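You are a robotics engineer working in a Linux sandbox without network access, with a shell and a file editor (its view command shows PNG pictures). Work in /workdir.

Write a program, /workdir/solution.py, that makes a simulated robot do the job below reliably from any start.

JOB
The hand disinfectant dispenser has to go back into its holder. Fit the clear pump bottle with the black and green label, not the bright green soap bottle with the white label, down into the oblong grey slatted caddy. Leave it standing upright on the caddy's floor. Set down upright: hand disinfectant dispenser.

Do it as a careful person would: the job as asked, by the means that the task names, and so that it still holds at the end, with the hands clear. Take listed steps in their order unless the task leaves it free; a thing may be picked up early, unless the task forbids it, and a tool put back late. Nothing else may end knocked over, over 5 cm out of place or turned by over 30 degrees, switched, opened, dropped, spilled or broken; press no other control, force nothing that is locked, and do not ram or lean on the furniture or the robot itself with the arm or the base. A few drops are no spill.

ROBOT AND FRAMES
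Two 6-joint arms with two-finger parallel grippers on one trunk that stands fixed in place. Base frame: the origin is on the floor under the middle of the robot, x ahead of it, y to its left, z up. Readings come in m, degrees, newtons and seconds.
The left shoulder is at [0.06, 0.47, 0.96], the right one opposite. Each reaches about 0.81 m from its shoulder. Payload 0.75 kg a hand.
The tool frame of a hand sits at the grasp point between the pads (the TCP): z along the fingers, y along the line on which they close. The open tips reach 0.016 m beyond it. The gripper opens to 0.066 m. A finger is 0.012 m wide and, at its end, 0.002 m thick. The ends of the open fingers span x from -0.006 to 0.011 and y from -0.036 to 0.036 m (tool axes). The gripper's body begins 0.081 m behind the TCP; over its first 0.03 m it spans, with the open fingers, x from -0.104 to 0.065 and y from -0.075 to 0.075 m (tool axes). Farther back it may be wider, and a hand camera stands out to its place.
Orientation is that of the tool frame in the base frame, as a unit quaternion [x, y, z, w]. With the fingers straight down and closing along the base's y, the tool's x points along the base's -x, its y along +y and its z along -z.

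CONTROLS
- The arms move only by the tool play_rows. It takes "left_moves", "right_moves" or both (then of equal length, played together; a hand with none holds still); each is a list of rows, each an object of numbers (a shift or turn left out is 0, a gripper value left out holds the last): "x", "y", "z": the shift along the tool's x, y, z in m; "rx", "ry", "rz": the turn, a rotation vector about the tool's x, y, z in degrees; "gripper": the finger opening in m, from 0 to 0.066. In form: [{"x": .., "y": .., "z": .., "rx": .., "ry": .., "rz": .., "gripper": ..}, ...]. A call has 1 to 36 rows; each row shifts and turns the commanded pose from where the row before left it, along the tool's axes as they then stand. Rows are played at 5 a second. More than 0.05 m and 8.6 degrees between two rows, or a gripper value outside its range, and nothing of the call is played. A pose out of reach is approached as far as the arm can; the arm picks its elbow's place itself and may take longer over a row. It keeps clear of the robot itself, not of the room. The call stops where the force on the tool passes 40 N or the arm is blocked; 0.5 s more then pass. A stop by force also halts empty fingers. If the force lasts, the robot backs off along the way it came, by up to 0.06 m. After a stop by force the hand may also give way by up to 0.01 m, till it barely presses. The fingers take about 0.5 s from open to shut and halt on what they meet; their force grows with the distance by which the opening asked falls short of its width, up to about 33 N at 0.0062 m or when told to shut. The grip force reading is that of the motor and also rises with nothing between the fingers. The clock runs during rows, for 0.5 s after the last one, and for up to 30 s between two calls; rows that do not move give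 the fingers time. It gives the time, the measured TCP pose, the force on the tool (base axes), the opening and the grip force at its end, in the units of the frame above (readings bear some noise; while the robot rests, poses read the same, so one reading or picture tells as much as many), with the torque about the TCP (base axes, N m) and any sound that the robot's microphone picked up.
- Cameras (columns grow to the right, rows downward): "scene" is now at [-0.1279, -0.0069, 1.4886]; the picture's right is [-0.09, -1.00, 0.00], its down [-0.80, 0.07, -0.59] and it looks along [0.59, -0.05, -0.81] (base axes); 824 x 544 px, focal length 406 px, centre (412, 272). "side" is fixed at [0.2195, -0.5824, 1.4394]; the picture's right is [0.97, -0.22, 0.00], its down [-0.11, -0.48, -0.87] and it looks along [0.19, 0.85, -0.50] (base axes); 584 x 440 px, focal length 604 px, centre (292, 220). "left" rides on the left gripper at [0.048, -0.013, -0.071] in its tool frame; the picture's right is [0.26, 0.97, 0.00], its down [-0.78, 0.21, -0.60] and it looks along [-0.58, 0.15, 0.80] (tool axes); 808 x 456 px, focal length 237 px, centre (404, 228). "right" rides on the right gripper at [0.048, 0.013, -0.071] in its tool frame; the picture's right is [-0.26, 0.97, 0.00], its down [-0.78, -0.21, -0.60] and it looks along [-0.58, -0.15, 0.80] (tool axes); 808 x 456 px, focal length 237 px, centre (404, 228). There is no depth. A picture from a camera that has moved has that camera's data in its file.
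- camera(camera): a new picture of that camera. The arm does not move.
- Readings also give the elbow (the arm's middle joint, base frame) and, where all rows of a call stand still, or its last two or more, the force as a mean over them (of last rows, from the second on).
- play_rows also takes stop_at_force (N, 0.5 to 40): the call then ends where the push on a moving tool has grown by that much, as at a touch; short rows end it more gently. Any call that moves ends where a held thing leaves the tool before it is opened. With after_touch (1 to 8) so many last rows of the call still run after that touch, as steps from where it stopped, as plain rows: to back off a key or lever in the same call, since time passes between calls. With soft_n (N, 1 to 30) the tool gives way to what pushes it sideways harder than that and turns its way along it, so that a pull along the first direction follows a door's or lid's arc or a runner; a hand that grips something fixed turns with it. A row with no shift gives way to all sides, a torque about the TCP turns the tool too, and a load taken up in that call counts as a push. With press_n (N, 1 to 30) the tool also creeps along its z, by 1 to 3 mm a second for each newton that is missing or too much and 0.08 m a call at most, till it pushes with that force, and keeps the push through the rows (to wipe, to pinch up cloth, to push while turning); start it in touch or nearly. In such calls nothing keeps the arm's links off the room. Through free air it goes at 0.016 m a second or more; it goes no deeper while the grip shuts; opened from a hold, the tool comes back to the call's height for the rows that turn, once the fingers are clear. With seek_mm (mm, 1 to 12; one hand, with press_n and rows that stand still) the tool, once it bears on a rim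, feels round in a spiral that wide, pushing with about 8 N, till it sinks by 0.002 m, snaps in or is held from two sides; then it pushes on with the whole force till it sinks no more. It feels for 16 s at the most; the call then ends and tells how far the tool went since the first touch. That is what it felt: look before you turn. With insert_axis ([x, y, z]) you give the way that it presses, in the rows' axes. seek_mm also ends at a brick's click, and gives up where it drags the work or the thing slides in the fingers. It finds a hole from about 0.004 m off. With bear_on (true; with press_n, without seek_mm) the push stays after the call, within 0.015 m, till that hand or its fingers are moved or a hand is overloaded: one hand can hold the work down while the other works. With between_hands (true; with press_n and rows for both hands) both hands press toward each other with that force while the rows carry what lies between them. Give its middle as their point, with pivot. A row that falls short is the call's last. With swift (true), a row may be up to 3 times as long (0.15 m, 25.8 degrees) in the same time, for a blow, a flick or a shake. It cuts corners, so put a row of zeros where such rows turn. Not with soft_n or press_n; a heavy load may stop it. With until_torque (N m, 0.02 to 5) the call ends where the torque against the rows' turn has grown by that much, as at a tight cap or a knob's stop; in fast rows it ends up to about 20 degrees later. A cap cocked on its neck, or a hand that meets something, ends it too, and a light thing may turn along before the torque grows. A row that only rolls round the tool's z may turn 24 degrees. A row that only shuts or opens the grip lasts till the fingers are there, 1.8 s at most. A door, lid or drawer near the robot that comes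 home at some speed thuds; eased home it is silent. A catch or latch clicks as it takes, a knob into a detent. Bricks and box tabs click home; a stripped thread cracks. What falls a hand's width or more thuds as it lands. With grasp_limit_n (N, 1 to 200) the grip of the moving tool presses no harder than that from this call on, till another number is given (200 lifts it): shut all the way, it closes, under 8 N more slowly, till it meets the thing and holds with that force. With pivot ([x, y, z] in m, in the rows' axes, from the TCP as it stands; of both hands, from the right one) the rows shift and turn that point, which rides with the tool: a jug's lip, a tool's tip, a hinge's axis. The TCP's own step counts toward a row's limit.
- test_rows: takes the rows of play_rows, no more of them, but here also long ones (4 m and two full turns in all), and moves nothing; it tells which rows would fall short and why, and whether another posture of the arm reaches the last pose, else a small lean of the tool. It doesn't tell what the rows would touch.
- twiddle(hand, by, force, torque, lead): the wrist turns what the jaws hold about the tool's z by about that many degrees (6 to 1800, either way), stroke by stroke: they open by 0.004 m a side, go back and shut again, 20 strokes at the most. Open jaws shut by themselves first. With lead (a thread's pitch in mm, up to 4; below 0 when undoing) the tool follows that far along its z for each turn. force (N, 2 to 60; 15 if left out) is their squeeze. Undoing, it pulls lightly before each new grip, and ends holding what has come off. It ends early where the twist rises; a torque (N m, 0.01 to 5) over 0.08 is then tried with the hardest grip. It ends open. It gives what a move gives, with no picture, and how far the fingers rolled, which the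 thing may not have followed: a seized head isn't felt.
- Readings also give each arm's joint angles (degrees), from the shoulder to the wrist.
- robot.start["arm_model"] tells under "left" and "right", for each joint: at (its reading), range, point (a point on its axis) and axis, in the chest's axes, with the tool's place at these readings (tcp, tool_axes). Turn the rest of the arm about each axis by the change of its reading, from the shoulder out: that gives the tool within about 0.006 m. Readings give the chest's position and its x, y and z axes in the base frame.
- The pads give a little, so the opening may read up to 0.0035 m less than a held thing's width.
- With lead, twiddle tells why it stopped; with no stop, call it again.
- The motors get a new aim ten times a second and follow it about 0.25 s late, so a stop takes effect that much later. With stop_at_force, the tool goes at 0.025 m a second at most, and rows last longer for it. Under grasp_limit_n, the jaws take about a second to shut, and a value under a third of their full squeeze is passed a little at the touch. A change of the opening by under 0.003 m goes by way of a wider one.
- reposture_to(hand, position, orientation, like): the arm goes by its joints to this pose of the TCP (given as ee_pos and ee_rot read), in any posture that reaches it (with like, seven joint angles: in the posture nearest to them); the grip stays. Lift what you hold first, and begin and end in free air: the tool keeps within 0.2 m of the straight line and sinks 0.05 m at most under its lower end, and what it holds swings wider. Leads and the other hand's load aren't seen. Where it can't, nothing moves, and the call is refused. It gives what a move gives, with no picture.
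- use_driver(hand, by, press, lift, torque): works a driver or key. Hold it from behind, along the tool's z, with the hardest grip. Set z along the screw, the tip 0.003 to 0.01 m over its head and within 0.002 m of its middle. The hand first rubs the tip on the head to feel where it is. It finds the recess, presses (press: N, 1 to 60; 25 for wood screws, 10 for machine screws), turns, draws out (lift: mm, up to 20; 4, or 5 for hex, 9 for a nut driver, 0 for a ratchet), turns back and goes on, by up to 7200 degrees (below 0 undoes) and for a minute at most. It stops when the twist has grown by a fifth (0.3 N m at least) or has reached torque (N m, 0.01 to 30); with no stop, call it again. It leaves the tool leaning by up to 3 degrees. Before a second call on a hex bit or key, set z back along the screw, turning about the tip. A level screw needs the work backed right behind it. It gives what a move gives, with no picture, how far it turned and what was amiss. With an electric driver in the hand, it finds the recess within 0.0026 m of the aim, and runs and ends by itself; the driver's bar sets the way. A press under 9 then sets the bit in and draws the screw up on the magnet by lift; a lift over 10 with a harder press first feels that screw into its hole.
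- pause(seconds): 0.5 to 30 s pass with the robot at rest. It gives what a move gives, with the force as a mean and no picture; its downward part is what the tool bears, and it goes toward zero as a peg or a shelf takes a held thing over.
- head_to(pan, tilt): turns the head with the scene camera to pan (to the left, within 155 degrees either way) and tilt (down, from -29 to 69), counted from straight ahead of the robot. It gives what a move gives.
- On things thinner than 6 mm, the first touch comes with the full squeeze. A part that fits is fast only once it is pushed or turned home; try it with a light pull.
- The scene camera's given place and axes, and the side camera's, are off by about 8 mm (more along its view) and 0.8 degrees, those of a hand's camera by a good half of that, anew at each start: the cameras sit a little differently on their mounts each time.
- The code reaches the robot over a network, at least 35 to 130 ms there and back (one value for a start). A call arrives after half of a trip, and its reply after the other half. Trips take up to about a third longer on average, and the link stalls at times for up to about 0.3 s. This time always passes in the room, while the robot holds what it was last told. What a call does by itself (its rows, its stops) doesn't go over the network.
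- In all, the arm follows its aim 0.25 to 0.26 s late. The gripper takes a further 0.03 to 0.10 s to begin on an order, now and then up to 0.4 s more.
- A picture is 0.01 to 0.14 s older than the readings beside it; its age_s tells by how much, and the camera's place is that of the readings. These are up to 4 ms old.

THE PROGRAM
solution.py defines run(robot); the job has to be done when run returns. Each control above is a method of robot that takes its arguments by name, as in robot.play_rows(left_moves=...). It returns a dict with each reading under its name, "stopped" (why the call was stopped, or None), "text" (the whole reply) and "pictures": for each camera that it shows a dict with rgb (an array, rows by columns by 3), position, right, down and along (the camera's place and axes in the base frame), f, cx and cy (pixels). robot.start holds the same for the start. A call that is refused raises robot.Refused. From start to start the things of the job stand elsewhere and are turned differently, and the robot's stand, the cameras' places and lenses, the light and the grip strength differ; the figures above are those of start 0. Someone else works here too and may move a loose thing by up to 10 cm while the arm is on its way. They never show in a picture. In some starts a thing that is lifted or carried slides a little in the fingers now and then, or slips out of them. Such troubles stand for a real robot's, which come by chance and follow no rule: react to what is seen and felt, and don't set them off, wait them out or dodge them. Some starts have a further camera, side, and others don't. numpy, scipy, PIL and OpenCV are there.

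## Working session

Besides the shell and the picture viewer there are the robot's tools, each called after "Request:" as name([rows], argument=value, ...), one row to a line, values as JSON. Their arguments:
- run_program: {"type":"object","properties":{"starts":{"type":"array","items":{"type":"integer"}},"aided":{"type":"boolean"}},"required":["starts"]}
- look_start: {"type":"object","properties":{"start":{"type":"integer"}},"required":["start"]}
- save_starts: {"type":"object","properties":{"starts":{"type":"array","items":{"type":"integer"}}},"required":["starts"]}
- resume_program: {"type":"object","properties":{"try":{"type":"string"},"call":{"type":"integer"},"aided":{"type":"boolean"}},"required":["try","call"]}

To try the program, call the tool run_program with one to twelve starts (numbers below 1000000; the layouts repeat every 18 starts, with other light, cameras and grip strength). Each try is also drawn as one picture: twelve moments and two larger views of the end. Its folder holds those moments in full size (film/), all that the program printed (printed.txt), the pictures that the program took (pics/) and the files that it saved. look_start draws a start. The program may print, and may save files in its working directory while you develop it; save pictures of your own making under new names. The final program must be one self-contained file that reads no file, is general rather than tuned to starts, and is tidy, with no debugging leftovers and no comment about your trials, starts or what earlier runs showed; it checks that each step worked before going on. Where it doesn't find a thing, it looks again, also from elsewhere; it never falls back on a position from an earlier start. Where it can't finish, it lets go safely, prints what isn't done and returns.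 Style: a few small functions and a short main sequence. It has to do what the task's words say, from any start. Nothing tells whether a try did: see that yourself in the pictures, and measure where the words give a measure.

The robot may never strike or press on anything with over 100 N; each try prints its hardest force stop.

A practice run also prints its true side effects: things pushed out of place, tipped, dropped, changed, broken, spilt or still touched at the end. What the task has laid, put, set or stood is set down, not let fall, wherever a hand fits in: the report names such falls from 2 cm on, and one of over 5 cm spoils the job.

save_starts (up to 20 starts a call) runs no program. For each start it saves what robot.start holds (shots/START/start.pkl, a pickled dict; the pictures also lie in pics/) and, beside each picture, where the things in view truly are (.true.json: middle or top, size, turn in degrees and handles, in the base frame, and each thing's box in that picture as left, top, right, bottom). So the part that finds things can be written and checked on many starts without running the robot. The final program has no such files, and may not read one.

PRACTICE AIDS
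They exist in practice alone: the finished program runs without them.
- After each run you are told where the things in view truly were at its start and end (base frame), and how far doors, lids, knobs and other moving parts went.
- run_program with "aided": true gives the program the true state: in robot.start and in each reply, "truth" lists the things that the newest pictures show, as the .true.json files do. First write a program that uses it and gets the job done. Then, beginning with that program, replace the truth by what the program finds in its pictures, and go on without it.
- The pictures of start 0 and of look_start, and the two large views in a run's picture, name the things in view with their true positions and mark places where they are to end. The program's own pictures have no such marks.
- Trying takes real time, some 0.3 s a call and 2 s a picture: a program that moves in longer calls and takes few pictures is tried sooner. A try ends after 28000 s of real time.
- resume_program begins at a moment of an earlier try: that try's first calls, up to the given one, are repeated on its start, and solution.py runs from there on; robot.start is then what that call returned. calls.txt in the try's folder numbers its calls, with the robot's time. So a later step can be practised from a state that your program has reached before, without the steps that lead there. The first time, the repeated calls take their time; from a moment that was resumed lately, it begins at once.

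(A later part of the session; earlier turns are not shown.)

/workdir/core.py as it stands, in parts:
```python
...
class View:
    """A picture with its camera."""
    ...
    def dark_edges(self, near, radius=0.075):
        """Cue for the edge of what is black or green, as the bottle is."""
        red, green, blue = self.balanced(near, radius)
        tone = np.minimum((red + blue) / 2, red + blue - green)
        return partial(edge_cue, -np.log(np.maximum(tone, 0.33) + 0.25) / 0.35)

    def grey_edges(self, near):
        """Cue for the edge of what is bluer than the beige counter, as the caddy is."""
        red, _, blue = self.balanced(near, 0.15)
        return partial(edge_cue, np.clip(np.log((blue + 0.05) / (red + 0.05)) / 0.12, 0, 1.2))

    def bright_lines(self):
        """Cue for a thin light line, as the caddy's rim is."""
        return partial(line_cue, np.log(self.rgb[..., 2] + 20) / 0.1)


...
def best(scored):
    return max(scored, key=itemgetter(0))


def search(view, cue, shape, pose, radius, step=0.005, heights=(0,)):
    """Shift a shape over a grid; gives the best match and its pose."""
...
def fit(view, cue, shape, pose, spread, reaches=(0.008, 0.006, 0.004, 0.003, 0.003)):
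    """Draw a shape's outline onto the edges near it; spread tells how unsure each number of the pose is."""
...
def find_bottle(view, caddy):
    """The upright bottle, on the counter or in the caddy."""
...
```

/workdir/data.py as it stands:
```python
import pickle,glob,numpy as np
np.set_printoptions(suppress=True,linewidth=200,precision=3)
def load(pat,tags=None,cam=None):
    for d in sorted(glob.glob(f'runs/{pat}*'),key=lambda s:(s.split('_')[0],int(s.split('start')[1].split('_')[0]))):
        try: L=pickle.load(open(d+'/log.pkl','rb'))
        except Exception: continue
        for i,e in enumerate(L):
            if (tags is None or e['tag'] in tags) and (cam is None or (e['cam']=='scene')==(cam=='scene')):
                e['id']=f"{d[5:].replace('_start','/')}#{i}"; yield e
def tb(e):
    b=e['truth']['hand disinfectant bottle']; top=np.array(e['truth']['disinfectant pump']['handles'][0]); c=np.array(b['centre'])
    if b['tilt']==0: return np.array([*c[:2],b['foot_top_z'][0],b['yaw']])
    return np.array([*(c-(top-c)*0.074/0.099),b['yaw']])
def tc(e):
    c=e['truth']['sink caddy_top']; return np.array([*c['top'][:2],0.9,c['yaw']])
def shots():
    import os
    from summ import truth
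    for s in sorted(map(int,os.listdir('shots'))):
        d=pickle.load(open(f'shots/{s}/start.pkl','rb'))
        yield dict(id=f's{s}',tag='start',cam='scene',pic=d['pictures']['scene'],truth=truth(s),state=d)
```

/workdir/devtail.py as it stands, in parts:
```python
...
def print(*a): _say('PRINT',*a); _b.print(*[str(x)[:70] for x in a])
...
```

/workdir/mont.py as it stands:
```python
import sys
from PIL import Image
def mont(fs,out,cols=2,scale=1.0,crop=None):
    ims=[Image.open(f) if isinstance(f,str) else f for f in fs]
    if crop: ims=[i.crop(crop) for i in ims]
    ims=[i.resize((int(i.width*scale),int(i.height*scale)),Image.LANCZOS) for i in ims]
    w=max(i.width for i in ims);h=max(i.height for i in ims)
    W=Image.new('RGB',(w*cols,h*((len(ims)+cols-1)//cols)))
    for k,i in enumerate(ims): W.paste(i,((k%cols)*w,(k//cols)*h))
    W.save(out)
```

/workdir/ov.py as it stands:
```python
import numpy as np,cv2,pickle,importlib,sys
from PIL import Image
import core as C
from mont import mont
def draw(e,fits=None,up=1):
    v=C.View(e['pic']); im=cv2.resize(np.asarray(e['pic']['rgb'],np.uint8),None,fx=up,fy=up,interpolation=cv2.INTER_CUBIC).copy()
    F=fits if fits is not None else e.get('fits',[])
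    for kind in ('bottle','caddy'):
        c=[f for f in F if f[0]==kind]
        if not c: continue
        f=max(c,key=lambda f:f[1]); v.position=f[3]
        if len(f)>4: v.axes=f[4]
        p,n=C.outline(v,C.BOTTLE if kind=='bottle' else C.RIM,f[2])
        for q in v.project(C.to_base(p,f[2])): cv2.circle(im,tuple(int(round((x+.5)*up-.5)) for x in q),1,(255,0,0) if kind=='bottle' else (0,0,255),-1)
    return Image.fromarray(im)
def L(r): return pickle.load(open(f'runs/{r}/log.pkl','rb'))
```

Request:
run_program(starts=[36,37,38,39,40,41,43,45,47,49,50,53], aided=true)

```text
start 36: the program ran to its end; ended at 48 s after 37 calls; force stops 0; side effects: none; picture: runs/012_start36/film.png
truly, at the start (base frame, m): hand disinfectant bottle middle [0.415, 0.161, 0.974], turned 74.0 degrees; sink caddy top [0.51, -0.03, 0.907], turned -90.0 degrees; disinfectant pump middle [0.418, 0.153, 1.065], slid to -0.0 (shut 0.0, open 0.009); steel wool tuft middle [0.508, -0.095, 0.915], turned -90.0 degrees; sink caddy middle [0.51, -0.03, 0.926], turned -90.0 degrees; drip tray middle [0.51, -0.03, 0.908], turned -90.0 degrees; dish brush middle [0.59, 0.47, 0.92], turned -90.0 degrees
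truly, at the end (base frame, m): hand disinfectant bottle middle [0.506, -0.008, 0.981], turned 99.0 degrees; sink caddy top [0.51, -0.03, 0.907], turned -90.0 degrees; sink plug middle [0.41, -0.55, 0.913], turned -90.0 degrees; dish brush middle [0.59, 0.47, 0.92], turned -90.0 degrees; sink plug middle [0.41, -0.85, 0.913], turned -90.0 degrees; mug middle [0.66, 0.68, 0.947], turned -120.0 degrees
truly, parts that move: disinfectant pump slides from 0 (shut) to 9 (open) mm: -0 at the start, -0 to -0 on the way, -0 at the end; store cupboard drawer slides from 0 (shut) to 595 (open) mm: 0 at the start, 0 to 0 on the way, 0 at the end; pan cupboard drawer slides from 0 (shut) to 595 (open) mm: 0 at the start, 0 to 0 on the way, 0 at the end
The dispenser stands in the caddy.

start 37: the program ran to its end; ended at 49 s after 39 calls; force stops 0; side effects: none; picture: runs/012_start37/film.png
truly, at the start (base frame, m): hand disinfectant bottle middle [0.374, -0.002, 0.974], turned 25.0 degrees; sink caddy top [0.51, -0.13, 0.907], turned -90.0 degrees; disinfectant pump middle [0.37, -0.01, 1.065], slid to -0.0 (shut 0.0, open 0.009); sink caddy middle [0.51, -0.13, 0.926], turned -90.0 degrees; steel wool tuft middle [0.508, -0.195, 0.915], turned -90.0 degrees; drip tray middle [0.51, -0.13, 0.908], turned -90.0 degrees
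truly, at the end (base frame, m): hand disinfectant bottle middle [0.507, -0.118, 0.981], turned 91.0 degrees; sink caddy top [0.51, -0.13, 0.907], turned -90.0 degrees; sink plug middle [0.41, -0.65, 0.913], turned -90.0 degrees; mug middle [0.66, 0.58, 0.947], turned -120.0 degrees; dish brush middle [0.59, 0.37, 0.92], turned -90.0 degrees; teaspoon middle [0.62, 0.74, 0.907], turned -80.0 degrees
truly, parts that move: disinfectant pump slides from 0 (shut) to 9 (open) mm: -0 at the start, -0 to -0 on the way, -0 at the end; store cupboard drawer slides from 0 (shut) to 595 (open) mm: 0 at the start, 0 to 0 on the way, 0 at the end
The dispenser stands in the caddy.

start 38: the program ran to its end; ended at 138 s after 110 calls; force stops 0; side effects: none; picture: runs/012_start38/film.png
truly, at the start (base frame, m): hand disinfectant bottle middle [0.451, 0.117, 0.974], turned 38.0 degrees; sink caddy top [0.46, -0.08, 0.907], turned -90.0 degrees; disinfectant pump middle [0.449, 0.109, 1.065], slid to -0.0 (shut 0.0, open 0.009); sink caddy middle [0.46, -0.08, 0.926], turned -90.0 degrees; steel wool tuft middle [0.458, -0.145, 0.915], turned -90.0 degrees; drip tray middle [0.46, -0.08, 0.908], turned -90.0 degrees; teaspoon middle [0.57, 0.79, 0.907], turned -80.0 degrees; mug middle [0.61, 0.63, 0.947], turned -120.0 degrees; measuring jug middle [0.615, 1.0, 0.972], turned -70.0 degrees; tumbler middle [0.71, 0.82, 0.946], turned -90.0 degrees; dish brush middle [0.54, 0.42, 0.92], turned -90.0 degrees; store cupboard drawer middle [0.55, -0.092, 0.777], slid to 0.0 (shut 0.0, open 0.595); pan cupboard drawer middle [0.55, 0.516, 0.777], slid to 0.0 (shut 0.0, open 0.595)
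truly, at the end (base frame, m): hand disinfectant bottle middle [0.461, -0.045, 0.981], turned -89.0 degrees; sink caddy top [0.462, -0.075, 0.907], turned -88.0 degrees; sink plug middle [0.36, -0.6, 0.913], turned -90.0 degrees; dish brush middle [0.54, 0.42, 0.92], turned -90.0 degrees; mug middle [0.61, 0.63, 0.947], turned -120.0 degrees; teaspoon middle [0.57, 0.79, 0.907], turned -80.0 degrees
truly, parts that move: disinfectant pump slides from 0 (shut) to 9 (open) mm: -0 at the start, -0 to -0 on the way, -0 at the end; store cupboard drawer slides from 0 (shut) to 595 (open) mm: 0 at the start, 0 to 0 on the way, 0 at the end; pan cupboard drawer slides from 0 (shut) to 595 (open) mm: 0 at the start, 0 to 0 on the way, 0 at the end
Trouble: the bottle is not seen over the caddy
Trouble: the bottle is not seen over the caddy
The dispenser stands in the caddy.

start 39: the program ran to its end; ended at 45 s after 36 calls; force stops 0; side effects: none; picture: runs/012_start39/film.png
truly, at the start (base frame, m): hand disinfectant bottle middle [0.537, 0.083, 0.974], turned 44.0 degrees; sink caddy top [0.51, -0.13, 0.907], turned -90.0 degrees; sink caddy middle [0.51, -0.13, 0.926], turned -90.0 degrees; drip tray middle [0.51, -0.13, 0.908], turned -90.0 degrees; steel wool tuft middle [0.508, -0.195, 0.915], turned -90.0 degrees; disinfectant pump middle [0.535, 0.074, 1.065], slid to -0.0 (shut 0.0, open 0.009); teaspoon middle [0.62, 0.74, 0.907], turned -80.0 degrees; mug middle [0.66, 0.58, 0.947], turned -120.0 degrees; measuring jug middle [0.665, 0.95, 0.972], turned -70.0 degrees
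truly, at the end (base frame, m): hand disinfectant bottle middle [0.512, -0.122, 0.981], turned 94.0 degrees; sink caddy top [0.51, -0.13, 0.907], turned -90.0 degrees; sink plug middle [0.41, -0.65, 0.913], turned -90.0 degrees; mug middle [0.66, 0.58, 0.947], turned -120.0 degrees; dish brush middle [0.59, 0.37, 0.92], turned -90.0 degrees; teaspoon middle [0.62, 0.74, 0.907], turned -80.0 degrees
truly, parts that move: disinfectant pump slides from 0 (shut) to 9 (open) mm: -0 at the start, -0 to -0 on the way, -0 at the end; store cupboard drawer slides from 0 (shut) to 595 (open) mm: 0 at the start, 0 to 0 on the way, 0 at the end; pan cupboard drawer slides from 0 (shut) to 595 (open) mm: 0 at the start, 0 to 0 on the way, 0 at the end
The dispenser stands in the caddy.

start 40: the program ran to its end; ended at 49 s after 38 calls; force stops 0; side effects: none; picture: runs/012_start40/film.png
truly, at the start (base frame, m): hand disinfectant bottle middle [0.37, 0.233, 0.974], turned -14.0 degrees; sink caddy top [0.46, -0.03, 0.907], turned -90.0 degrees; disinfectant pump middle [0.362, 0.23, 1.065], slid to -0.0 (shut 0.0, open 0.009); sink caddy middle [0.46, -0.03, 0.926], turned -90.0 degrees; steel wool tuft middle [0.458, -0.094, 0.915], turned -90.0 degrees; drip tray middle [0.46, -0.03, 0.908], turned -90.0 degrees; dish brush middle [0.54, 0.47, 0.92], turned -90.0 degrees; store cupboard drawer middle [0.55, -0.042, 0.777], slid to 0.0 (shut 0.0, open 0.595)
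truly, at the end (base frame, m): hand disinfectant bottle middle [0.457, -0.028, 0.981], turned -90.0 degrees; sink caddy top [0.46, -0.03, 0.907], turned -90.0 degrees; sink plug middle [0.36, -0.55, 0.913], turned -90.0 degrees; dish brush middle [0.54, 0.47, 0.92], turned -90.0 degrees; mug middle [0.61, 0.68, 0.947], turned -120.0 degrees; sink plug middle [0.36, -0.85, 0.913], turned -90.0 degrees
truly, parts that move: disinfectant pump slides from 0 (shut) to 9 (open) mm: -0 at the start, -0 to -0 on the way, -0 at the end; store cupboard drawer slides from 0 (shut) to 595 (open) mm: 0 at the start, 0 to 0 on the way, 0 at the end; pan cupboard drawer slides from 0 (shut) to 595 (open) mm: 0 at the start, 0 to 0 on the way, 0 at the end
The dispenser stands in the caddy.

start 41: the program ran to its end; ended at 49 s after 39 calls; force stops 0; side effects: none; picture: runs/012_start41/film.png
truly, at the start (base frame, m): hand disinfectant bottle middle [0.321, 0.233, 0.974], turned -5.0 degrees; sink caddy top [0.46, -0.08, 0.907], turned -90.0 degrees; disinfectant pump middle [0.314, 0.228, 1.065], slid to -0.0 (shut 0.0, open 0.009); sink caddy middle [0.46, -0.08, 0.926], turned -90.0 degrees; drip tray middle [0.46, -0.08, 0.908], turned -90.0 degrees; steel wool tuft middle [0.458, -0.145, 0.915], turned -90.0 degrees; dish brush middle [0.54, 0.42, 0.92], turned -90.0 degrees; store cupboard drawer middle [0.55, -0.092, 0.777], slid to 0.0 (shut 0.0, open 0.595)
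truly, at the end (base frame, m): hand disinfectant bottle middle [0.462, -0.058, 0.981], turned -79.0 degrees; sink caddy top [0.46, -0.08, 0.907], turned -90.0 degrees; sink plug middle [0.36, -0.6, 0.913], turned -90.0 degrees; dish brush middle [0.54, 0.42, 0.92], turned -90.0 degrees; mug middle [0.61, 0.63, 0.947], turned -120.0 degrees; teaspoon middle [0.57, 0.79, 0.907], turned -80.0 degrees
truly, parts that move: disinfectant pump slides from 0 (shut) to 9 (open) mm: -0 at the start, -0 to -0 on the way, -0 at the end; store cupboard drawer slides from 0 (shut) to 595 (open) mm: 0 at the start, 0 to 0 on the way, 0 at the end; pan cupboard drawer slides from 0 (shut) to 595 (open) mm: 0 at the start, 0 to 0 on the way, 0 at the end
The dispenser stands in the caddy.

start 43: the program ran to its end; ended at 81 s after 66 calls; force stops 0; side effects: none; picture: runs/012_start43/film.png
truly, at the start (base frame, m): hand disinfectant bottle middle [0.508, 0.291, 0.974], turned 30.0 degrees; sink caddy top [0.51, -0.03, 0.907], turned -90.0 degrees; disinfectant pump middle [0.504, 0.283, 1.065], slid to -0.0 (shut 0.0, open 0.009); steel wool tuft middle [0.508, -0.095, 0.915], turned -90.0 degrees; sink caddy middle [0.51, -0.03, 0.926], turned -90.0 degrees; drip tray middle [0.51, -0.03, 0.908], turned -90.0 degrees; dish brush middle [0.59, 0.47, 0.92], turned -90.0 degrees
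truly, at the end (base frame, m): hand disinfectant bottle middle [0.511, -0.009, 0.981], turned -84.0 degrees; sink caddy top [0.51, -0.03, 0.907], turned -90.0 degrees; sink plug middle [0.41, -0.55, 0.913], turned -90.0 degrees; dish brush middle [0.59, 0.47, 0.92], turned -90.0 degrees; sink plug middle [0.41, -0.85, 0.913], turned -90.0 degrees; mug middle [0.66, 0.68, 0.947], turned -120.0 degrees
truly, parts that move: disinfectant pump slides from 0 (shut) to 9 (open) mm: -0 at the start, -0 to 0.2 on the way, -0 at the end; store cupboard drawer slides from 0 (shut) to 595 (open) mm: 0 at the start, 0 to 0 on the way, 0 at the end; pan cupboard drawer slides from 0 (shut) to 595 (open) mm: 0 at the start, 0 to 0 on the way, 0 at the end
Trouble: the bottle slid in the fingers
The dispenser stands in the caddy.

start 45: the program ran to its end; ended at 47 s after 38 calls; force stops 0; side effects: none; picture: runs/012_start45/film.png
truly, at the start (base frame, m): hand disinfectant bottle middle [0.365, 0.072, 0.974], turned -172.0 degrees; sink caddy top [0.46, -0.13, 0.907], turned -90.0 degrees; disinfectant pump middle [0.371, 0.078, 1.065], slid to -0.0 (shut 0.0, open 0.009); steel wool tuft middle [0.458, -0.194, 0.915], turned -90.0 degrees; sink caddy middle [0.46, -0.13, 0.926], turned -90.0 degrees; drip tray middle [0.46, -0.13, 0.908], turned -90.0 degrees; store cupboard drawer middle [0.55, -0.142, 0.777], slid to 0.0 (shut 0.0, open 0.595); dish brush middle [0.54, 0.37, 0.92], turned -90.0 degrees; rubber glove middle [0.673, -0.339, 0.914]
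truly, at the end (base frame, m): hand disinfectant bottle middle [0.465, -0.123, 0.981], turned -93.0 degrees; sink caddy top [0.46, -0.13, 0.907], turned -90.0 degrees; sink plug middle [0.36, -0.65, 0.913], turned -90.0 degrees; mug middle [0.61, 0.58, 0.947], turned -120.0 degrees; dish brush middle [0.54, 0.37, 0.92], turned -90.0 degrees; teaspoon middle [0.57, 0.74, 0.907], turned -80.0 degrees; rubber glove middle [0.657, -0.415, 0.924]
truly, parts that move: disinfectant pump slides from 0 (shut) to 9 (open) mm: -0 at the start, -0 to -0 on the way, -0 at the end; store cupboard drawer slides from 0 (shut) to 595 (open) mm: 0 at the start, 0 to 0 on the way, 0 at the end
The dispenser stands in the caddy.

start 47: the program ran to its end; ended at 121 s after 91 calls; force stops 0; side effects: none; picture: runs/012_start47/film.png
truly, at the start (base frame, m): hand disinfectant bottle middle [0.361, 0.139, 0.974], turned -122.0 degrees; sink caddy top [0.51, -0.13, 0.907], turned -90.0 degrees; disinfectant pump middle [0.36, 0.148, 1.065], slid to -0.0 (shut 0.0, open 0.009); sink caddy middle [0.51, -0.13, 0.926], turned -90.0 degrees; steel wool tuft middle [0.508, -0.195, 0.915], turned -90.0 degrees; drip tray middle [0.51, -0.13, 0.908], turned -90.0 degrees; dish brush middle [0.59, 0.37, 0.92], turned -90.0 degrees
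truly, at the end (base frame, m): hand disinfectant bottle middle [0.494, -0.109, 0.981], turned -93.0 degrees; sink caddy top [0.51, -0.13, 0.907], turned -90.0 degrees; sink plug middle [0.41, -0.65, 0.913], turned -90.0 degrees; mug middle [0.66, 0.58, 0.947], turned -120.0 degrees; dish brush middle [0.59, 0.37, 0.92], turned -90.0 degrees; teaspoon middle [0.62, 0.74, 0.907], turned -80.0 degrees
truly, parts that move: disinfectant pump slides from 0 (shut) to 9 (open) mm: -0 at the start, -0 to -0 on the way, -0 at the end; store cupboard drawer slides from 0 (shut) to 595 (open) mm: 0 at the start, 0 to 0 on the way, 0 at the end; pan cupboard drawer slides from 0 (shut) to 595 (open) mm: 0 at the start, 0 to 0 on the way, 0 at the end
Trouble: the bottle slid in the fingers
Trouble: the bottle slid in the fingers
The dispenser stands in the caddy.

start 49: the program ran to its end; ended at 46 s after 36 calls; force stops 0; side effects: none; picture: runs/012_start49/film.png
truly, at the start (base frame, m): hand disinfectant bottle middle [0.391, 0.121, 0.974], turned 34.0 degrees; sink caddy top [0.46, -0.08, 0.907], turned -90.0 degrees; disinfectant pump middle [0.388, 0.113, 1.065], slid to -0.0 (shut 0.0, open 0.009); sink caddy middle [0.46, -0.08, 0.926], turned -90.0 degrees; drip tray middle [0.46, -0.08, 0.908], turned -90.0 degrees; steel wool tuft middle [0.458, -0.144, 0.915], turned -90.0 degrees; store cupboard drawer middle [0.55, -0.092, 0.777], slid to 0.0 (shut 0.0, open 0.595); dish brush middle [0.54, 0.42, 0.92], turned -90.0 degrees
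truly, at the end (base frame, m): hand disinfectant bottle middle [0.458, -0.072, 0.981], turned 89.0 degrees; sink caddy top [0.46, -0.08, 0.907], turned -90.0 degrees; sink plug middle [0.36, -0.6, 0.913], turned -90.0 degrees; dish brush middle [0.54, 0.42, 0.92], turned -90.0 degrees; mug middle [0.61, 0.63, 0.947], turned -120.0 degrees; teaspoon middle [0.57, 0.79, 0.907], turned -80.0 degrees; sink plug middle [0.36, -0.9, 0.913], turned -90.0 degrees
truly, parts that move: disinfectant pump slides from 0 (shut) to 9 (open) mm: -0 at the start, -0 to -0 on the way, -0 at the end; store cupboard drawer slides from 0 (shut) to 595 (open) mm: 0 at the start, 0 to 0 on the way, 0 at the end
The dispenser stands in the caddy.

start 50: the program ran to its end; ended at 52 s after 40 calls; force stops 0; side effects: none; picture: runs/012_start50/film.png
truly, at the start (base frame, m): hand disinfectant bottle middle [0.307, 0.243, 0.974], turned 4.0 degrees; sink caddy top [0.46, -0.08, 0.907], turned -90.0 degrees; disinfectant pump middle [0.3, 0.237, 1.065], slid to -0.0 (shut 0.0, open 0.009); sink caddy middle [0.46, -0.08, 0.926], turned -90.0 degrees; drip tray middle [0.46, -0.08, 0.908], turned -90.0 degrees; steel wool tuft middle [0.458, -0.144, 0.915], turned -90.0 degrees; dish brush middle [0.54, 0.42, 0.92], turned -90.0 degrees; store cupboard drawer middle [0.55, -0.092, 0.777], slid to 0.0 (shut 0.0, open 0.595); dish cloth middle [0.711, 0.119, 0.914], its own corners [[0.672, 0.15, 0.901], [0.628, 0.075, 0.902], [0.794, 0.048, 0.901], [0.803, 0.218, 0.904]], 29% lying open
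truly, at the end (base frame, m): hand disinfectant bottle middle [0.459, -0.057, 0.981], turned -84.0 degrees; sink caddy top [0.46, -0.08, 0.907], turned -90.0 degrees; sink plug middle [0.36, -0.6, 0.913], turned -90.0 degrees; dish brush middle [0.54, 0.42, 0.92], turned -90.0 degrees; mug middle [0.61, 0.63, 0.947], turned -120.0 degrees; teaspoon middle [0.57, 0.79, 0.907], turned -80.0 degrees
truly, parts that move: disinfectant pump slides from 0 (shut) to 9 (open) mm: -0 at the start, -0 to -0 on the way, -0 at the end; store cupboard drawer slides from 0 (shut) to 595 (open) mm: 0 at the start, 0 to 0 on the way, 0 at the end; pan cupboard drawer slides from 0 (shut) to 595 (open) mm: 0 at the start, 0 to 0 on the way, 0 at the end
The dispenser stands in the caddy.

start 53: the program ran to its end; ended at 80 s after 67 calls; force stops 0; side effects: none; picture: runs/012_start53/film.png
truly, at the start (base frame, m): hand disinfectant bottle middle [0.405, 0.198, 0.974], turned -86.0 degrees; sink caddy top [0.46, -0.18, 0.907], turned -90.0 degrees; sink caddy middle [0.46, -0.18, 0.926], turned -90.0 degrees; drip tray middle [0.46, -0.18, 0.908], turned -90.0 degrees; steel wool tuft middle [0.458, -0.245, 0.915], turned -90.0 degrees; teaspoon middle [0.57, 0.69, 0.907], turned -80.0 degrees; disinfectant pump middle [0.4, 0.205, 1.065], slid to -0.0 (shut 0.0, open 0.009); measuring jug middle [0.615, 0.9, 0.972], turned -70.0 degrees; mug middle [0.61, 0.53, 0.947], turned -120.0 degrees; tumbler middle [0.71, 0.72, 0.946], turned -90.0 degrees; kitchen scale tare button middle [0.549, 1.035, 0.919], slid to -0.0 (shut 0.0, open 0.002); store cupboard drawer middle [0.55, -0.192, 0.777], slid to 0.0 (shut 0.0, open 0.595)
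truly, at the end (base frame, m): hand disinfectant bottle middle [0.453, -0.168, 0.981], turned -91.0 degrees; sink caddy top [0.46, -0.18, 0.907], turned -90.0 degrees; sink plug middle [0.36, -0.7, 0.913], turned -90.0 degrees; mug middle [0.61, 0.53, 0.947], turned -120.0 degrees; teaspoon middle [0.57, 0.69, 0.907], turned -80.0 degrees; rubber glove middle [0.657, -0.465, 0.924]; disinfectant pump middle [0.448, -0.161, 1.072], slid to -0.0 (shut 0.0, open 0.009); dish brush middle [0.54, 0.32, 0.92], turned -90.0 degrees; steel wool tuft middle [0.458, -0.244, 0.915], turned -90.0 degrees
truly, parts that move: disinfectant pump slides from 0 (shut) to 9 (open) mm: -0 at the start, -0 to -0 on the way, -0 at the end; kitchen scale tare button slides from 0 (shut) to 2 (open) mm: -0 at the start, -0 to -0 on the way, -0 at the end; store cupboard drawer slides from 0 (shut) to 595 (open) mm: 0 at the start, 0 to 0 on the way, 0 at the end; pan cupboard drawer slides from 0 (shut) to 595 (open) mm: 0 at the start, 0 to 0 on the way, 0 at the end
The dispenser stands in the caddy.
```

```bash
cd /workdir; cat > brief.sh <<'E'
grep -vE "park|approach|sight_from_hand|^     (caddy \[|bottle)|lower_to|let_go \[| grip \[" runs/$1/say.txt | awk '/^     fit/{if(!p)next} {p=($0~/scene/); print}' | cut -c1-125 | sed 's/  */ /g; s/F \[[^]]*\]//'
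E
sh brief.sh 012_start38 | sed -n '1,18p;42,70p'; echo; sh brief.sh 012_start47 | grep -vE "carry_to.*w 0.04[67]"; python -c "
from ov import *
l=L('012_start38')
mont([draw(e,up=3).crop((1000,500,1700,1000)) for e in l if e['tag']=='locate_foot'][:2],'pics/a.png',2,0.8)"
```

```text
6 PIC 0 scene survey true [0.451, 0.117, 0.974] 38.0 0 caddy [0.46, -0.08] -90.0
PLAN right 36.141 30.0 [ 0.447 -0.069 0.907] 89.5 1.0
15 PIC 4 scene grip true [0.451, 0.117, 0.974] 38.0 0 caddy [0.46, -0.08] -90.0
 caddy None
16 22.8s r carry_to [0.463 0.116 1.051] err [ 1. 3. -22.]  w 0.0479
17 24.0s r carry_to [0.466 0.07 1.06 ] err [ 2. 4. -24.]  w 0.0479
18 25.2s r carry_to [0.469 0.023 1.067] err [ 4. 3. -20.]  w 0.0478
19 26.4s r carry_to [ 0.471 -0.024 1.063] err [ 4. 2. -19.]  w 0.0478
20 27.6s r carry_to [ 0.47 -0.072 1.066] err [ 2. 1. -4.]  w 0.0478
21 PIC 5 scene locate_foot true [0.471, -0.074, 1.057] 85.0 2 caddy [0.46, -0.08] -90.0
 caddy None
PRINT Trouble: the bottle is not seen over the caddy
22 28.9s r put_back [ 0.469 -0.073 1.069] err [ 1. 0. -9.]  w 0.0478
23 31.7s r put_back [0.464 0.11 1.077] err [ 2. -3. -3.]  w 0.0478
39 PIC 6 right let_go true [0.455, 0.117, 0.974] 38.0 0 caddy [0.46, -0.08] -90.0
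43 PIC 7 scene survey true [0.455, 0.117, 0.974] 38.0 0 caddy [0.46, -0.08] -90.0
PLAN right 36.268 30.0 [ 0.448 -0.069 0.907] 89.324 1.0
52 PIC 11 scene grip true [0.456, 0.115, 0.974] 38.0 1 caddy [0.46, -0.08] -90.0
97 122.3s l set_down [ 0.46 -0.046 1.003] err [ 1. 1. -14.]  w 0.0476
106 PIC 20 left let_go true [0.461, -0.045, 0.981] -89.0 0 caddy [0.462, -0.074] -88.0
110 PIC 21 scene survey true [0.461, -0.045, 0.981] -89.0 0 caddy [0.462, -0.074] -88.0
PRINT The dispenser stands in the caddy.

6 PIC 0 scene survey true [0.361, 0.139, 0.974] -122.0 0 caddy [0.51, -0.13] -90.0
PLAN right 63.497 35.0 [ 0.513 -0.125 0.907] 88.891 1.0
17 PIC 5 scene grip true [0.359, 0.14, 0.974] -121.0 0 caddy [0.51, -0.13] -90.0
 fit 0.7 [ 0.366 0.14 0.9 242.863 -0.697 -1.85 ]
18 26.2s r carry_to [0.346 0.156 1.058] err [ -2. 3. -19.]  w 0.0385
PRINT Trouble: the bottle slid in the fingers
19 27.1s r put_back [0.346 0.156 1.058] err [ -2. 2. -21.]  w 0.0221
27 PIC 6 right let_go true [0.361, 0.16, 0.974] -115.0 0 caddy [0.51, -0.13] -90.0
31 PIC 7 scene survey true [0.361, 0.16, 0.974] -115.0 0 caddy [0.51, -0.13] -90.0
PLAN right 68.87 35.0 [ 0.513 -0.125 0.907] 88.846 1.0
42 PIC 12 scene grip true [0.363, 0.16, 0.974] -115.0 0 caddy [0.51, -0.13] -90.0
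 fit 0.68 [ 0.37 0.161 0.9 249.226 -0.941 -0.355]
43 60.4s r carry_to [0.349 0.172 1.06 ] err [-2. -0. -7.]  w 0.022
PRINT Trouble: the bottle slid in the fingers
44 61.3s r put_back [0.349 0.172 1.063] err [-2. -0. -6.]  w 0.022
52 PIC 13 right let_go true [0.356, 0.166, 0.974] -117.0 0 caddy [0.51, -0.13] -90.0
56 PIC 14 scene survey true [0.356, 0.166, 0.974] -117.0 0 caddy [0.51, -0.13] -90.0
PLAN right 66.305 35.0 [ 0.513 -0.125 0.907] 88.93 1.0
67 PIC 19 scene grip true [0.354, 0.167, 0.974] -117.0 1 caddy [0.51, -0.13] -90.0
 fit 0.7 [ 0.362 0.167 0.9 246.86 -0.564 -2.04 ]
75 PIC 20 scene locate_foot true [0.493, -0.124, 1.066] -91.0 7 caddy [0.51, -0.13] -90.0
 fit 0.79 [ 0.508 -0.125 0.984 267.159 -3.534 5.396]
76 104.1s r set_down [ 0.49 -0.114 1.036] err [-1. -0. 2.]  w 0.0461
87 PIC 21 right let_go true [0.494, -0.109, 0.981] -93.0 0 caddy [0.51, -0.13] -90.0
91 PIC 22 scene survey true [0.494, -0.109, 0.981] -93.0 0 caddy [0.51, -0.13] -90.0
PRINT The dispenser stands in the caddy.
```

View /workdir/pics/a.png

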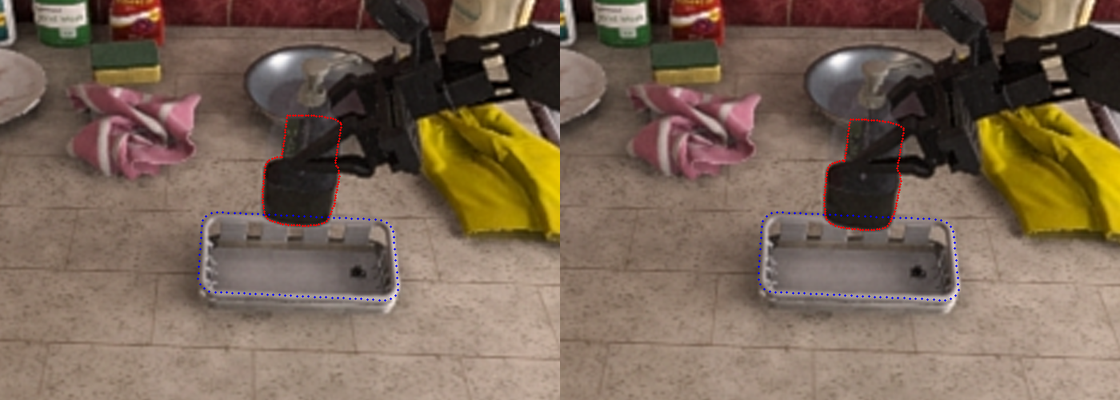

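```bash
cd /workdir; sed -n '/^8[0-9] .* grip /,$p' runs/012_start38/say.txt | grep -v park | cut -c1-105 | sed 's/  */ /g' | head -32; cat > t16.py <<'E'
from ov import *
from data import *
from itertools import product
E=[e for e in load('0[01][0-9]',None,'scene') if not e['id'].startswith(('002','003/2#','003/5#')) and e['id'] not in('008/30#9','008/30#10','008/30#11')]
res={}; rel=[]
for e in E:
    v=C.View(e['pic']); T=tc(e); tint,rim=v.grey_edges(np.array([0.48,0,.9])),v.bright_lines()
    G=[C.search(v,tint,C.CADDY,np.array([x,y,.9,yaw,0,0]),0.12,0.008) for x,y,yaw in product((0.36,0.58),(-0.3,-0.06,0.18),range(42,139,12))]
    for kind,gs in (('true',[g for g in G if np.linalg.norm(g[1][:2]-T[:2])<.05]),('false',[g for g in G if np.linalg.norm(g[1][:2]-T[:2])>.15])):
        _,r=C.best(C.search(v,rim,C.RIM,g+[0,0,0,t,0,0],0.018,0.002) for (_,g),t in product(C.nlargest(3,gs,C.itemgetter(0)),(-4,0,4)))
        m,p=C.fit(v,rim,C.RIM,r,[.02,.02,0,15,0,0],(.005,.004,.004)); t=C.search(v,tint,C.CADDY,p,0,0.008)[0]
        res.setdefault((kind,e['tag']=='survey'),[]).append((m,t,m+t))
        if kind=='true' and e['tag']=='survey':
            b=C.find_bottle(v,p)
            if b is None: print('none',e['id']); continue
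            B=tb(e); rel.append([B[3],*(1000*(b[:2]-p[:2]-B[:2]+T[:2])),B[2]>.904])
for k,r in res.items(): print(k,len(r),np.percentile(r,[0,2,50,98,100],axis=0).T.round(2).tolist())
rel=np.array(rel)
for inc in (0,1):
  for lo in range(-180,180,90):
    r=rel[(rel[:,0]>=lo-45*inc)&(rel[:,0]<lo+90-45*inc)&(rel[:,3]==inc)]
    if len(r): print(inc,lo,len(r),r[:,1:3].mean(0),r[:,1:3].std(0))
E
python t16.py
```

```text
89 111.4s l grip [0.457 0.121 0.964] err [ -1. -1. -25.] F [ 8. -13. 0.] w 0.0476
90 PIC 18 scene grip true [0.458, 0.119, 0.974] 39.0 0 caddy [0.46, -0.08] -90.0
 caddy [ 0.448 -0.075 0.9 89.278 0. 0. ]
 fit 0.45 [ 0.39 0.14 0.9 37.117 -1.4 4.268]
91 113.7s l carry_to [0.459 0.117 1.056] err [ 1. -4. -32.] F [ -1. 1. -10.] w 0.0476
92 115.3s l carry_to [0.459 0.074 1.066] err [ 1. -5. -28.] F [ 12. -22. 2.] w 0.0476
93 116.9s l carry_to [0.46 0.032 1.056] err [ 1. -5. -34.] F [ 12. -20. -0.] w 0.0476
94 118.5s l carry_to [ 0.456 -0.004 1.053] err [ -3. 1. -17.] F [-14. 14. -7.] w 0.0476
95 120.1s l carry_to [ 0.459 -0.047 1.052] err [ -1. 0. -18.] F [-21. 18. -8.] w 0.0476
96 PIC 19 scene locate_foot true [0.458, -0.05, 1.055] -89.0 6 caddy [0.46, -0.08] -90.0
 caddy [ 0.448 -0.074 0.9 89.042 0. 0. ]
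 fit 0.76 [ 0.44 -0.039 0.989 -89.656 0.213 4.706]
97 122.3s l set_down [ 0.46 -0.046 1.003] err [ 1. 1. -14.] F [ 6. -5. 4.] w 0.0476
98 123.5s l lower_to_touch [ 0.461 -0.046 0.989] err [ 1. 1. -10.] F [ 3. -2. 4.] w 0.0476
99 124.7s l lower_to_touch [ 0.461 -0.047 0.98 ] err [ 1. 0. -5.] F [ 8. -6. 9.] w 0.0476
100 125.7s l lower_to_touch [ 0.462 -0.048 0.979] err [ 2. -1. 4.] F [ 8. -6. 12.] w 0.0476
101 126.7s l lower_to_touch [ 0.462 -0.049 0.978] err [ 3. -2. 13.] F [11. -8. 16.] w 0.0476
102 127.5s l let_go [ 0.462 -0.049 0.978] err [ 3. -1. 4.] F [-10. 7. 4.] w 0.0476
103 129.3s l grip [ 0.461 -0.049 0.978] err [ 2. -1. 5.] F [ 3. -3. 2.] w 0.0655
104 130.1s l let_go [ 0.459 -0.047 0.966] err [ -0. -0. -17.] F [ 9. -9. 3.] w 0.0655
105 131.9s l let_go [0.461 0.039 0.979] err [ 0. 2. -32.] F [ 18. -12. -2.] w 0.0655
106 PIC 20 left let_go true [0.461, -0.045, 0.981] -89.0 0 caddy [0.462, -0.074] -88.0
110 PIC 21 scene survey true [0.461, -0.045, 0.981] -89.0 0 caddy [0.462, -0.074] -88.0
 caddy [ 0.451 -0.074 0.9 92.168 0. 0. ]
 bottle [ 0.449 -0.041 0.907 273.015 0. 0. ] 0.91
PRINT The dispenser stands in the caddy.Traceback (most recent call last):
  File "/workdir/t16.py", line 4, in <module>
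    E=[e for e in load('0[01][0-9]',None,'scene') if not e['id'].startswith(('002','003/2#','003/5#')) and e['id'] not in('008/30#9','008/30#10','008/30#11')]
                  ~~~~^^^^^^^^^^^^^^^^^^^^^^^^^^^
  File "/workdir/data.py", line 8, in load
    if (tags is None or e['tag'] in tags) and (cam is None or (e['cam']=='scene')==(cam=='scene')):
                                                               ~^^^^^^^
TypeError: tuple indices must be integers or slices, not str
```

```bash
cd /workdir; mkdir -p old; mv runs/002_* old/; python t16.py; cat > t17.py <<'E'
from ov import *
from data import *
print('grip')
for e in load('01',['grip']):
    f=[f for f in e['fits'] if f[0]=='bottle'][0]; c=[f for f in e['fits'] if f[0]=='caddy'][0]
    print(e['id'][4:],'%.2f'%f[1],((f[2][:2]-c[2][:2]-tb(e)[:2]+tc(e)[:2])*1000).round(),'%.2f'%c[1],end='; ')
print('\nlet_go'); ims=[]
from scipy.spatial.transform import Rotation as R
for e in load('01',['let_go']):
    B=tb(e)
    if B[2]<.904: continue
    v=C.View(e['pic']); ex=np.r_[B,0,0]; cue=v.dark_edges(ex)
    m,p=C.fit(v,cue,C.BOTTLE,C.search(v,cue,C.BOTTLE,ex,.025,heights=(-.008,0,.008))[1],[.03,.03,.012,8,10,2])
    print(e['id'][4:],'%.2f'%m,((p-ex)*[1000,1000,1000,1,1,1]).round(),end='; ')
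    ims.append(draw(e,[('bottle',m,p,v.position)]).crop((280,0,530,300)))
mont(ims[:12],'pics/a.png',6,1)
E
python t17.py
```

```text
('true', True) 109 [[0.45, 0.47, 0.83, 0.95, 0.95], [0.62, 0.67, 0.78, 0.85, 0.86], [1.06, 1.21, 1.61, 1.79, 1.8]]
('false', True) 109 [[-0.02, -0.01, 0.13, 0.26, 0.26], [-0.01, -0.0, 0.06, 0.2, 0.31], [0.03, 0.07, 0.2, 0.35, 0.36]]
('true', False) 121 [[0.14, 0.25, 0.68, 0.92, 0.93], [0.07, 0.24, 0.7, 0.84, 0.85], [0.3, 0.54, 1.38, 1.75, 1.77]]
('false', False) 121 [[-0.07, -0.03, 0.11, 0.26, 0.27], [-0.02, -0.01, 0.08, 0.34, 0.4], [0.06, 0.09, 0.22, 0.41, 0.44]]
0 -180 14 [4.041 6.041] [2.119 4.487]
0 -90 19 [2.201 6.714] [3.759 5.159]
0 0 30 [2.35  3.697] [2.499 2.493]
0 90 4 [3.066 3.547] [4.928 1.541]
1 -90 24 [2.937 2.228] [3.254 0.836]
1 90 18 [2.288 2.044] [1.429 0.729]
grip
30#4 0.69 [  -6. -493.] 0.26; 30#10 0.68 [  -2. -503.] 0.17; 36#4 0.86 [7. 5.] 0.93; 37#4 0.37 [ 8. 22.] 0.50; 38#4 0.32 [ 5. -7.] 0.14; 38#11 0.48 [ 7. -3.] 0.21; 38#18 0.45 [-57.  16.] 0.50; 39#4 0.55 [1. 2.] 0.30; 40#4 0.60 [7. 9.] 0.90; 41#4 0.61 [-0.  6.] 0.92; 43#4 0.23 [36. 51.] 0.90; 43#10 0.37 [ 55. -48.] 0.91; 45#4 0.28 [-30.  51.] 0.90; 47#5 0.70 [5. 8.] 0.48; 47#12 0.68 [5. 8.] 0.43; 47#19 0.70 [5. 8.] 0.54; 49#4 0.31 [ 5. 20.] 0.43; 50#4 0.41 [1. 4.] 0.92; 53#4 0.81 [12. -1.] 0.78; 53#10 0.85 [8. 2.] 0.54; 
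let_go
30#12 0.96 [-1.  3. -3.  2.  1. -2.]; 36#6 0.55 [-11.   5.  -4.  -1.  -1.   0.]; 37#7 0.88 [ 3.  1.  4. -1. -2.  2.]; 38#20 0.60 [-2.  9. 13.  5. -4.  2.]; 39#6 0.90 [ -2. -12.  11.  -2.   1.   2.]; 40#6 0.79 [ 4.  4. -8.  1.  0.  0.]; 41#7 0.91 [-9. -5. -5.  1. -3.  1.]; 43#13 0.83 [ 6.  3.  4. -1. -5. -1.]; 45#7 0.92 [-10.   2.   1.   2.  -1.  -2.]; 47#21 0.87 [ -5.  -8. -14.  -2.   3.  -0.]; 49#6 0.94 [2. 9. 4. 1. 3. 1.]; 50#7 0.80 [-11.   4.  -8.   0.  -1.   2.]; 53#12 0.95 [ 1.  3.  3.  1. -1. -1.]; 
```

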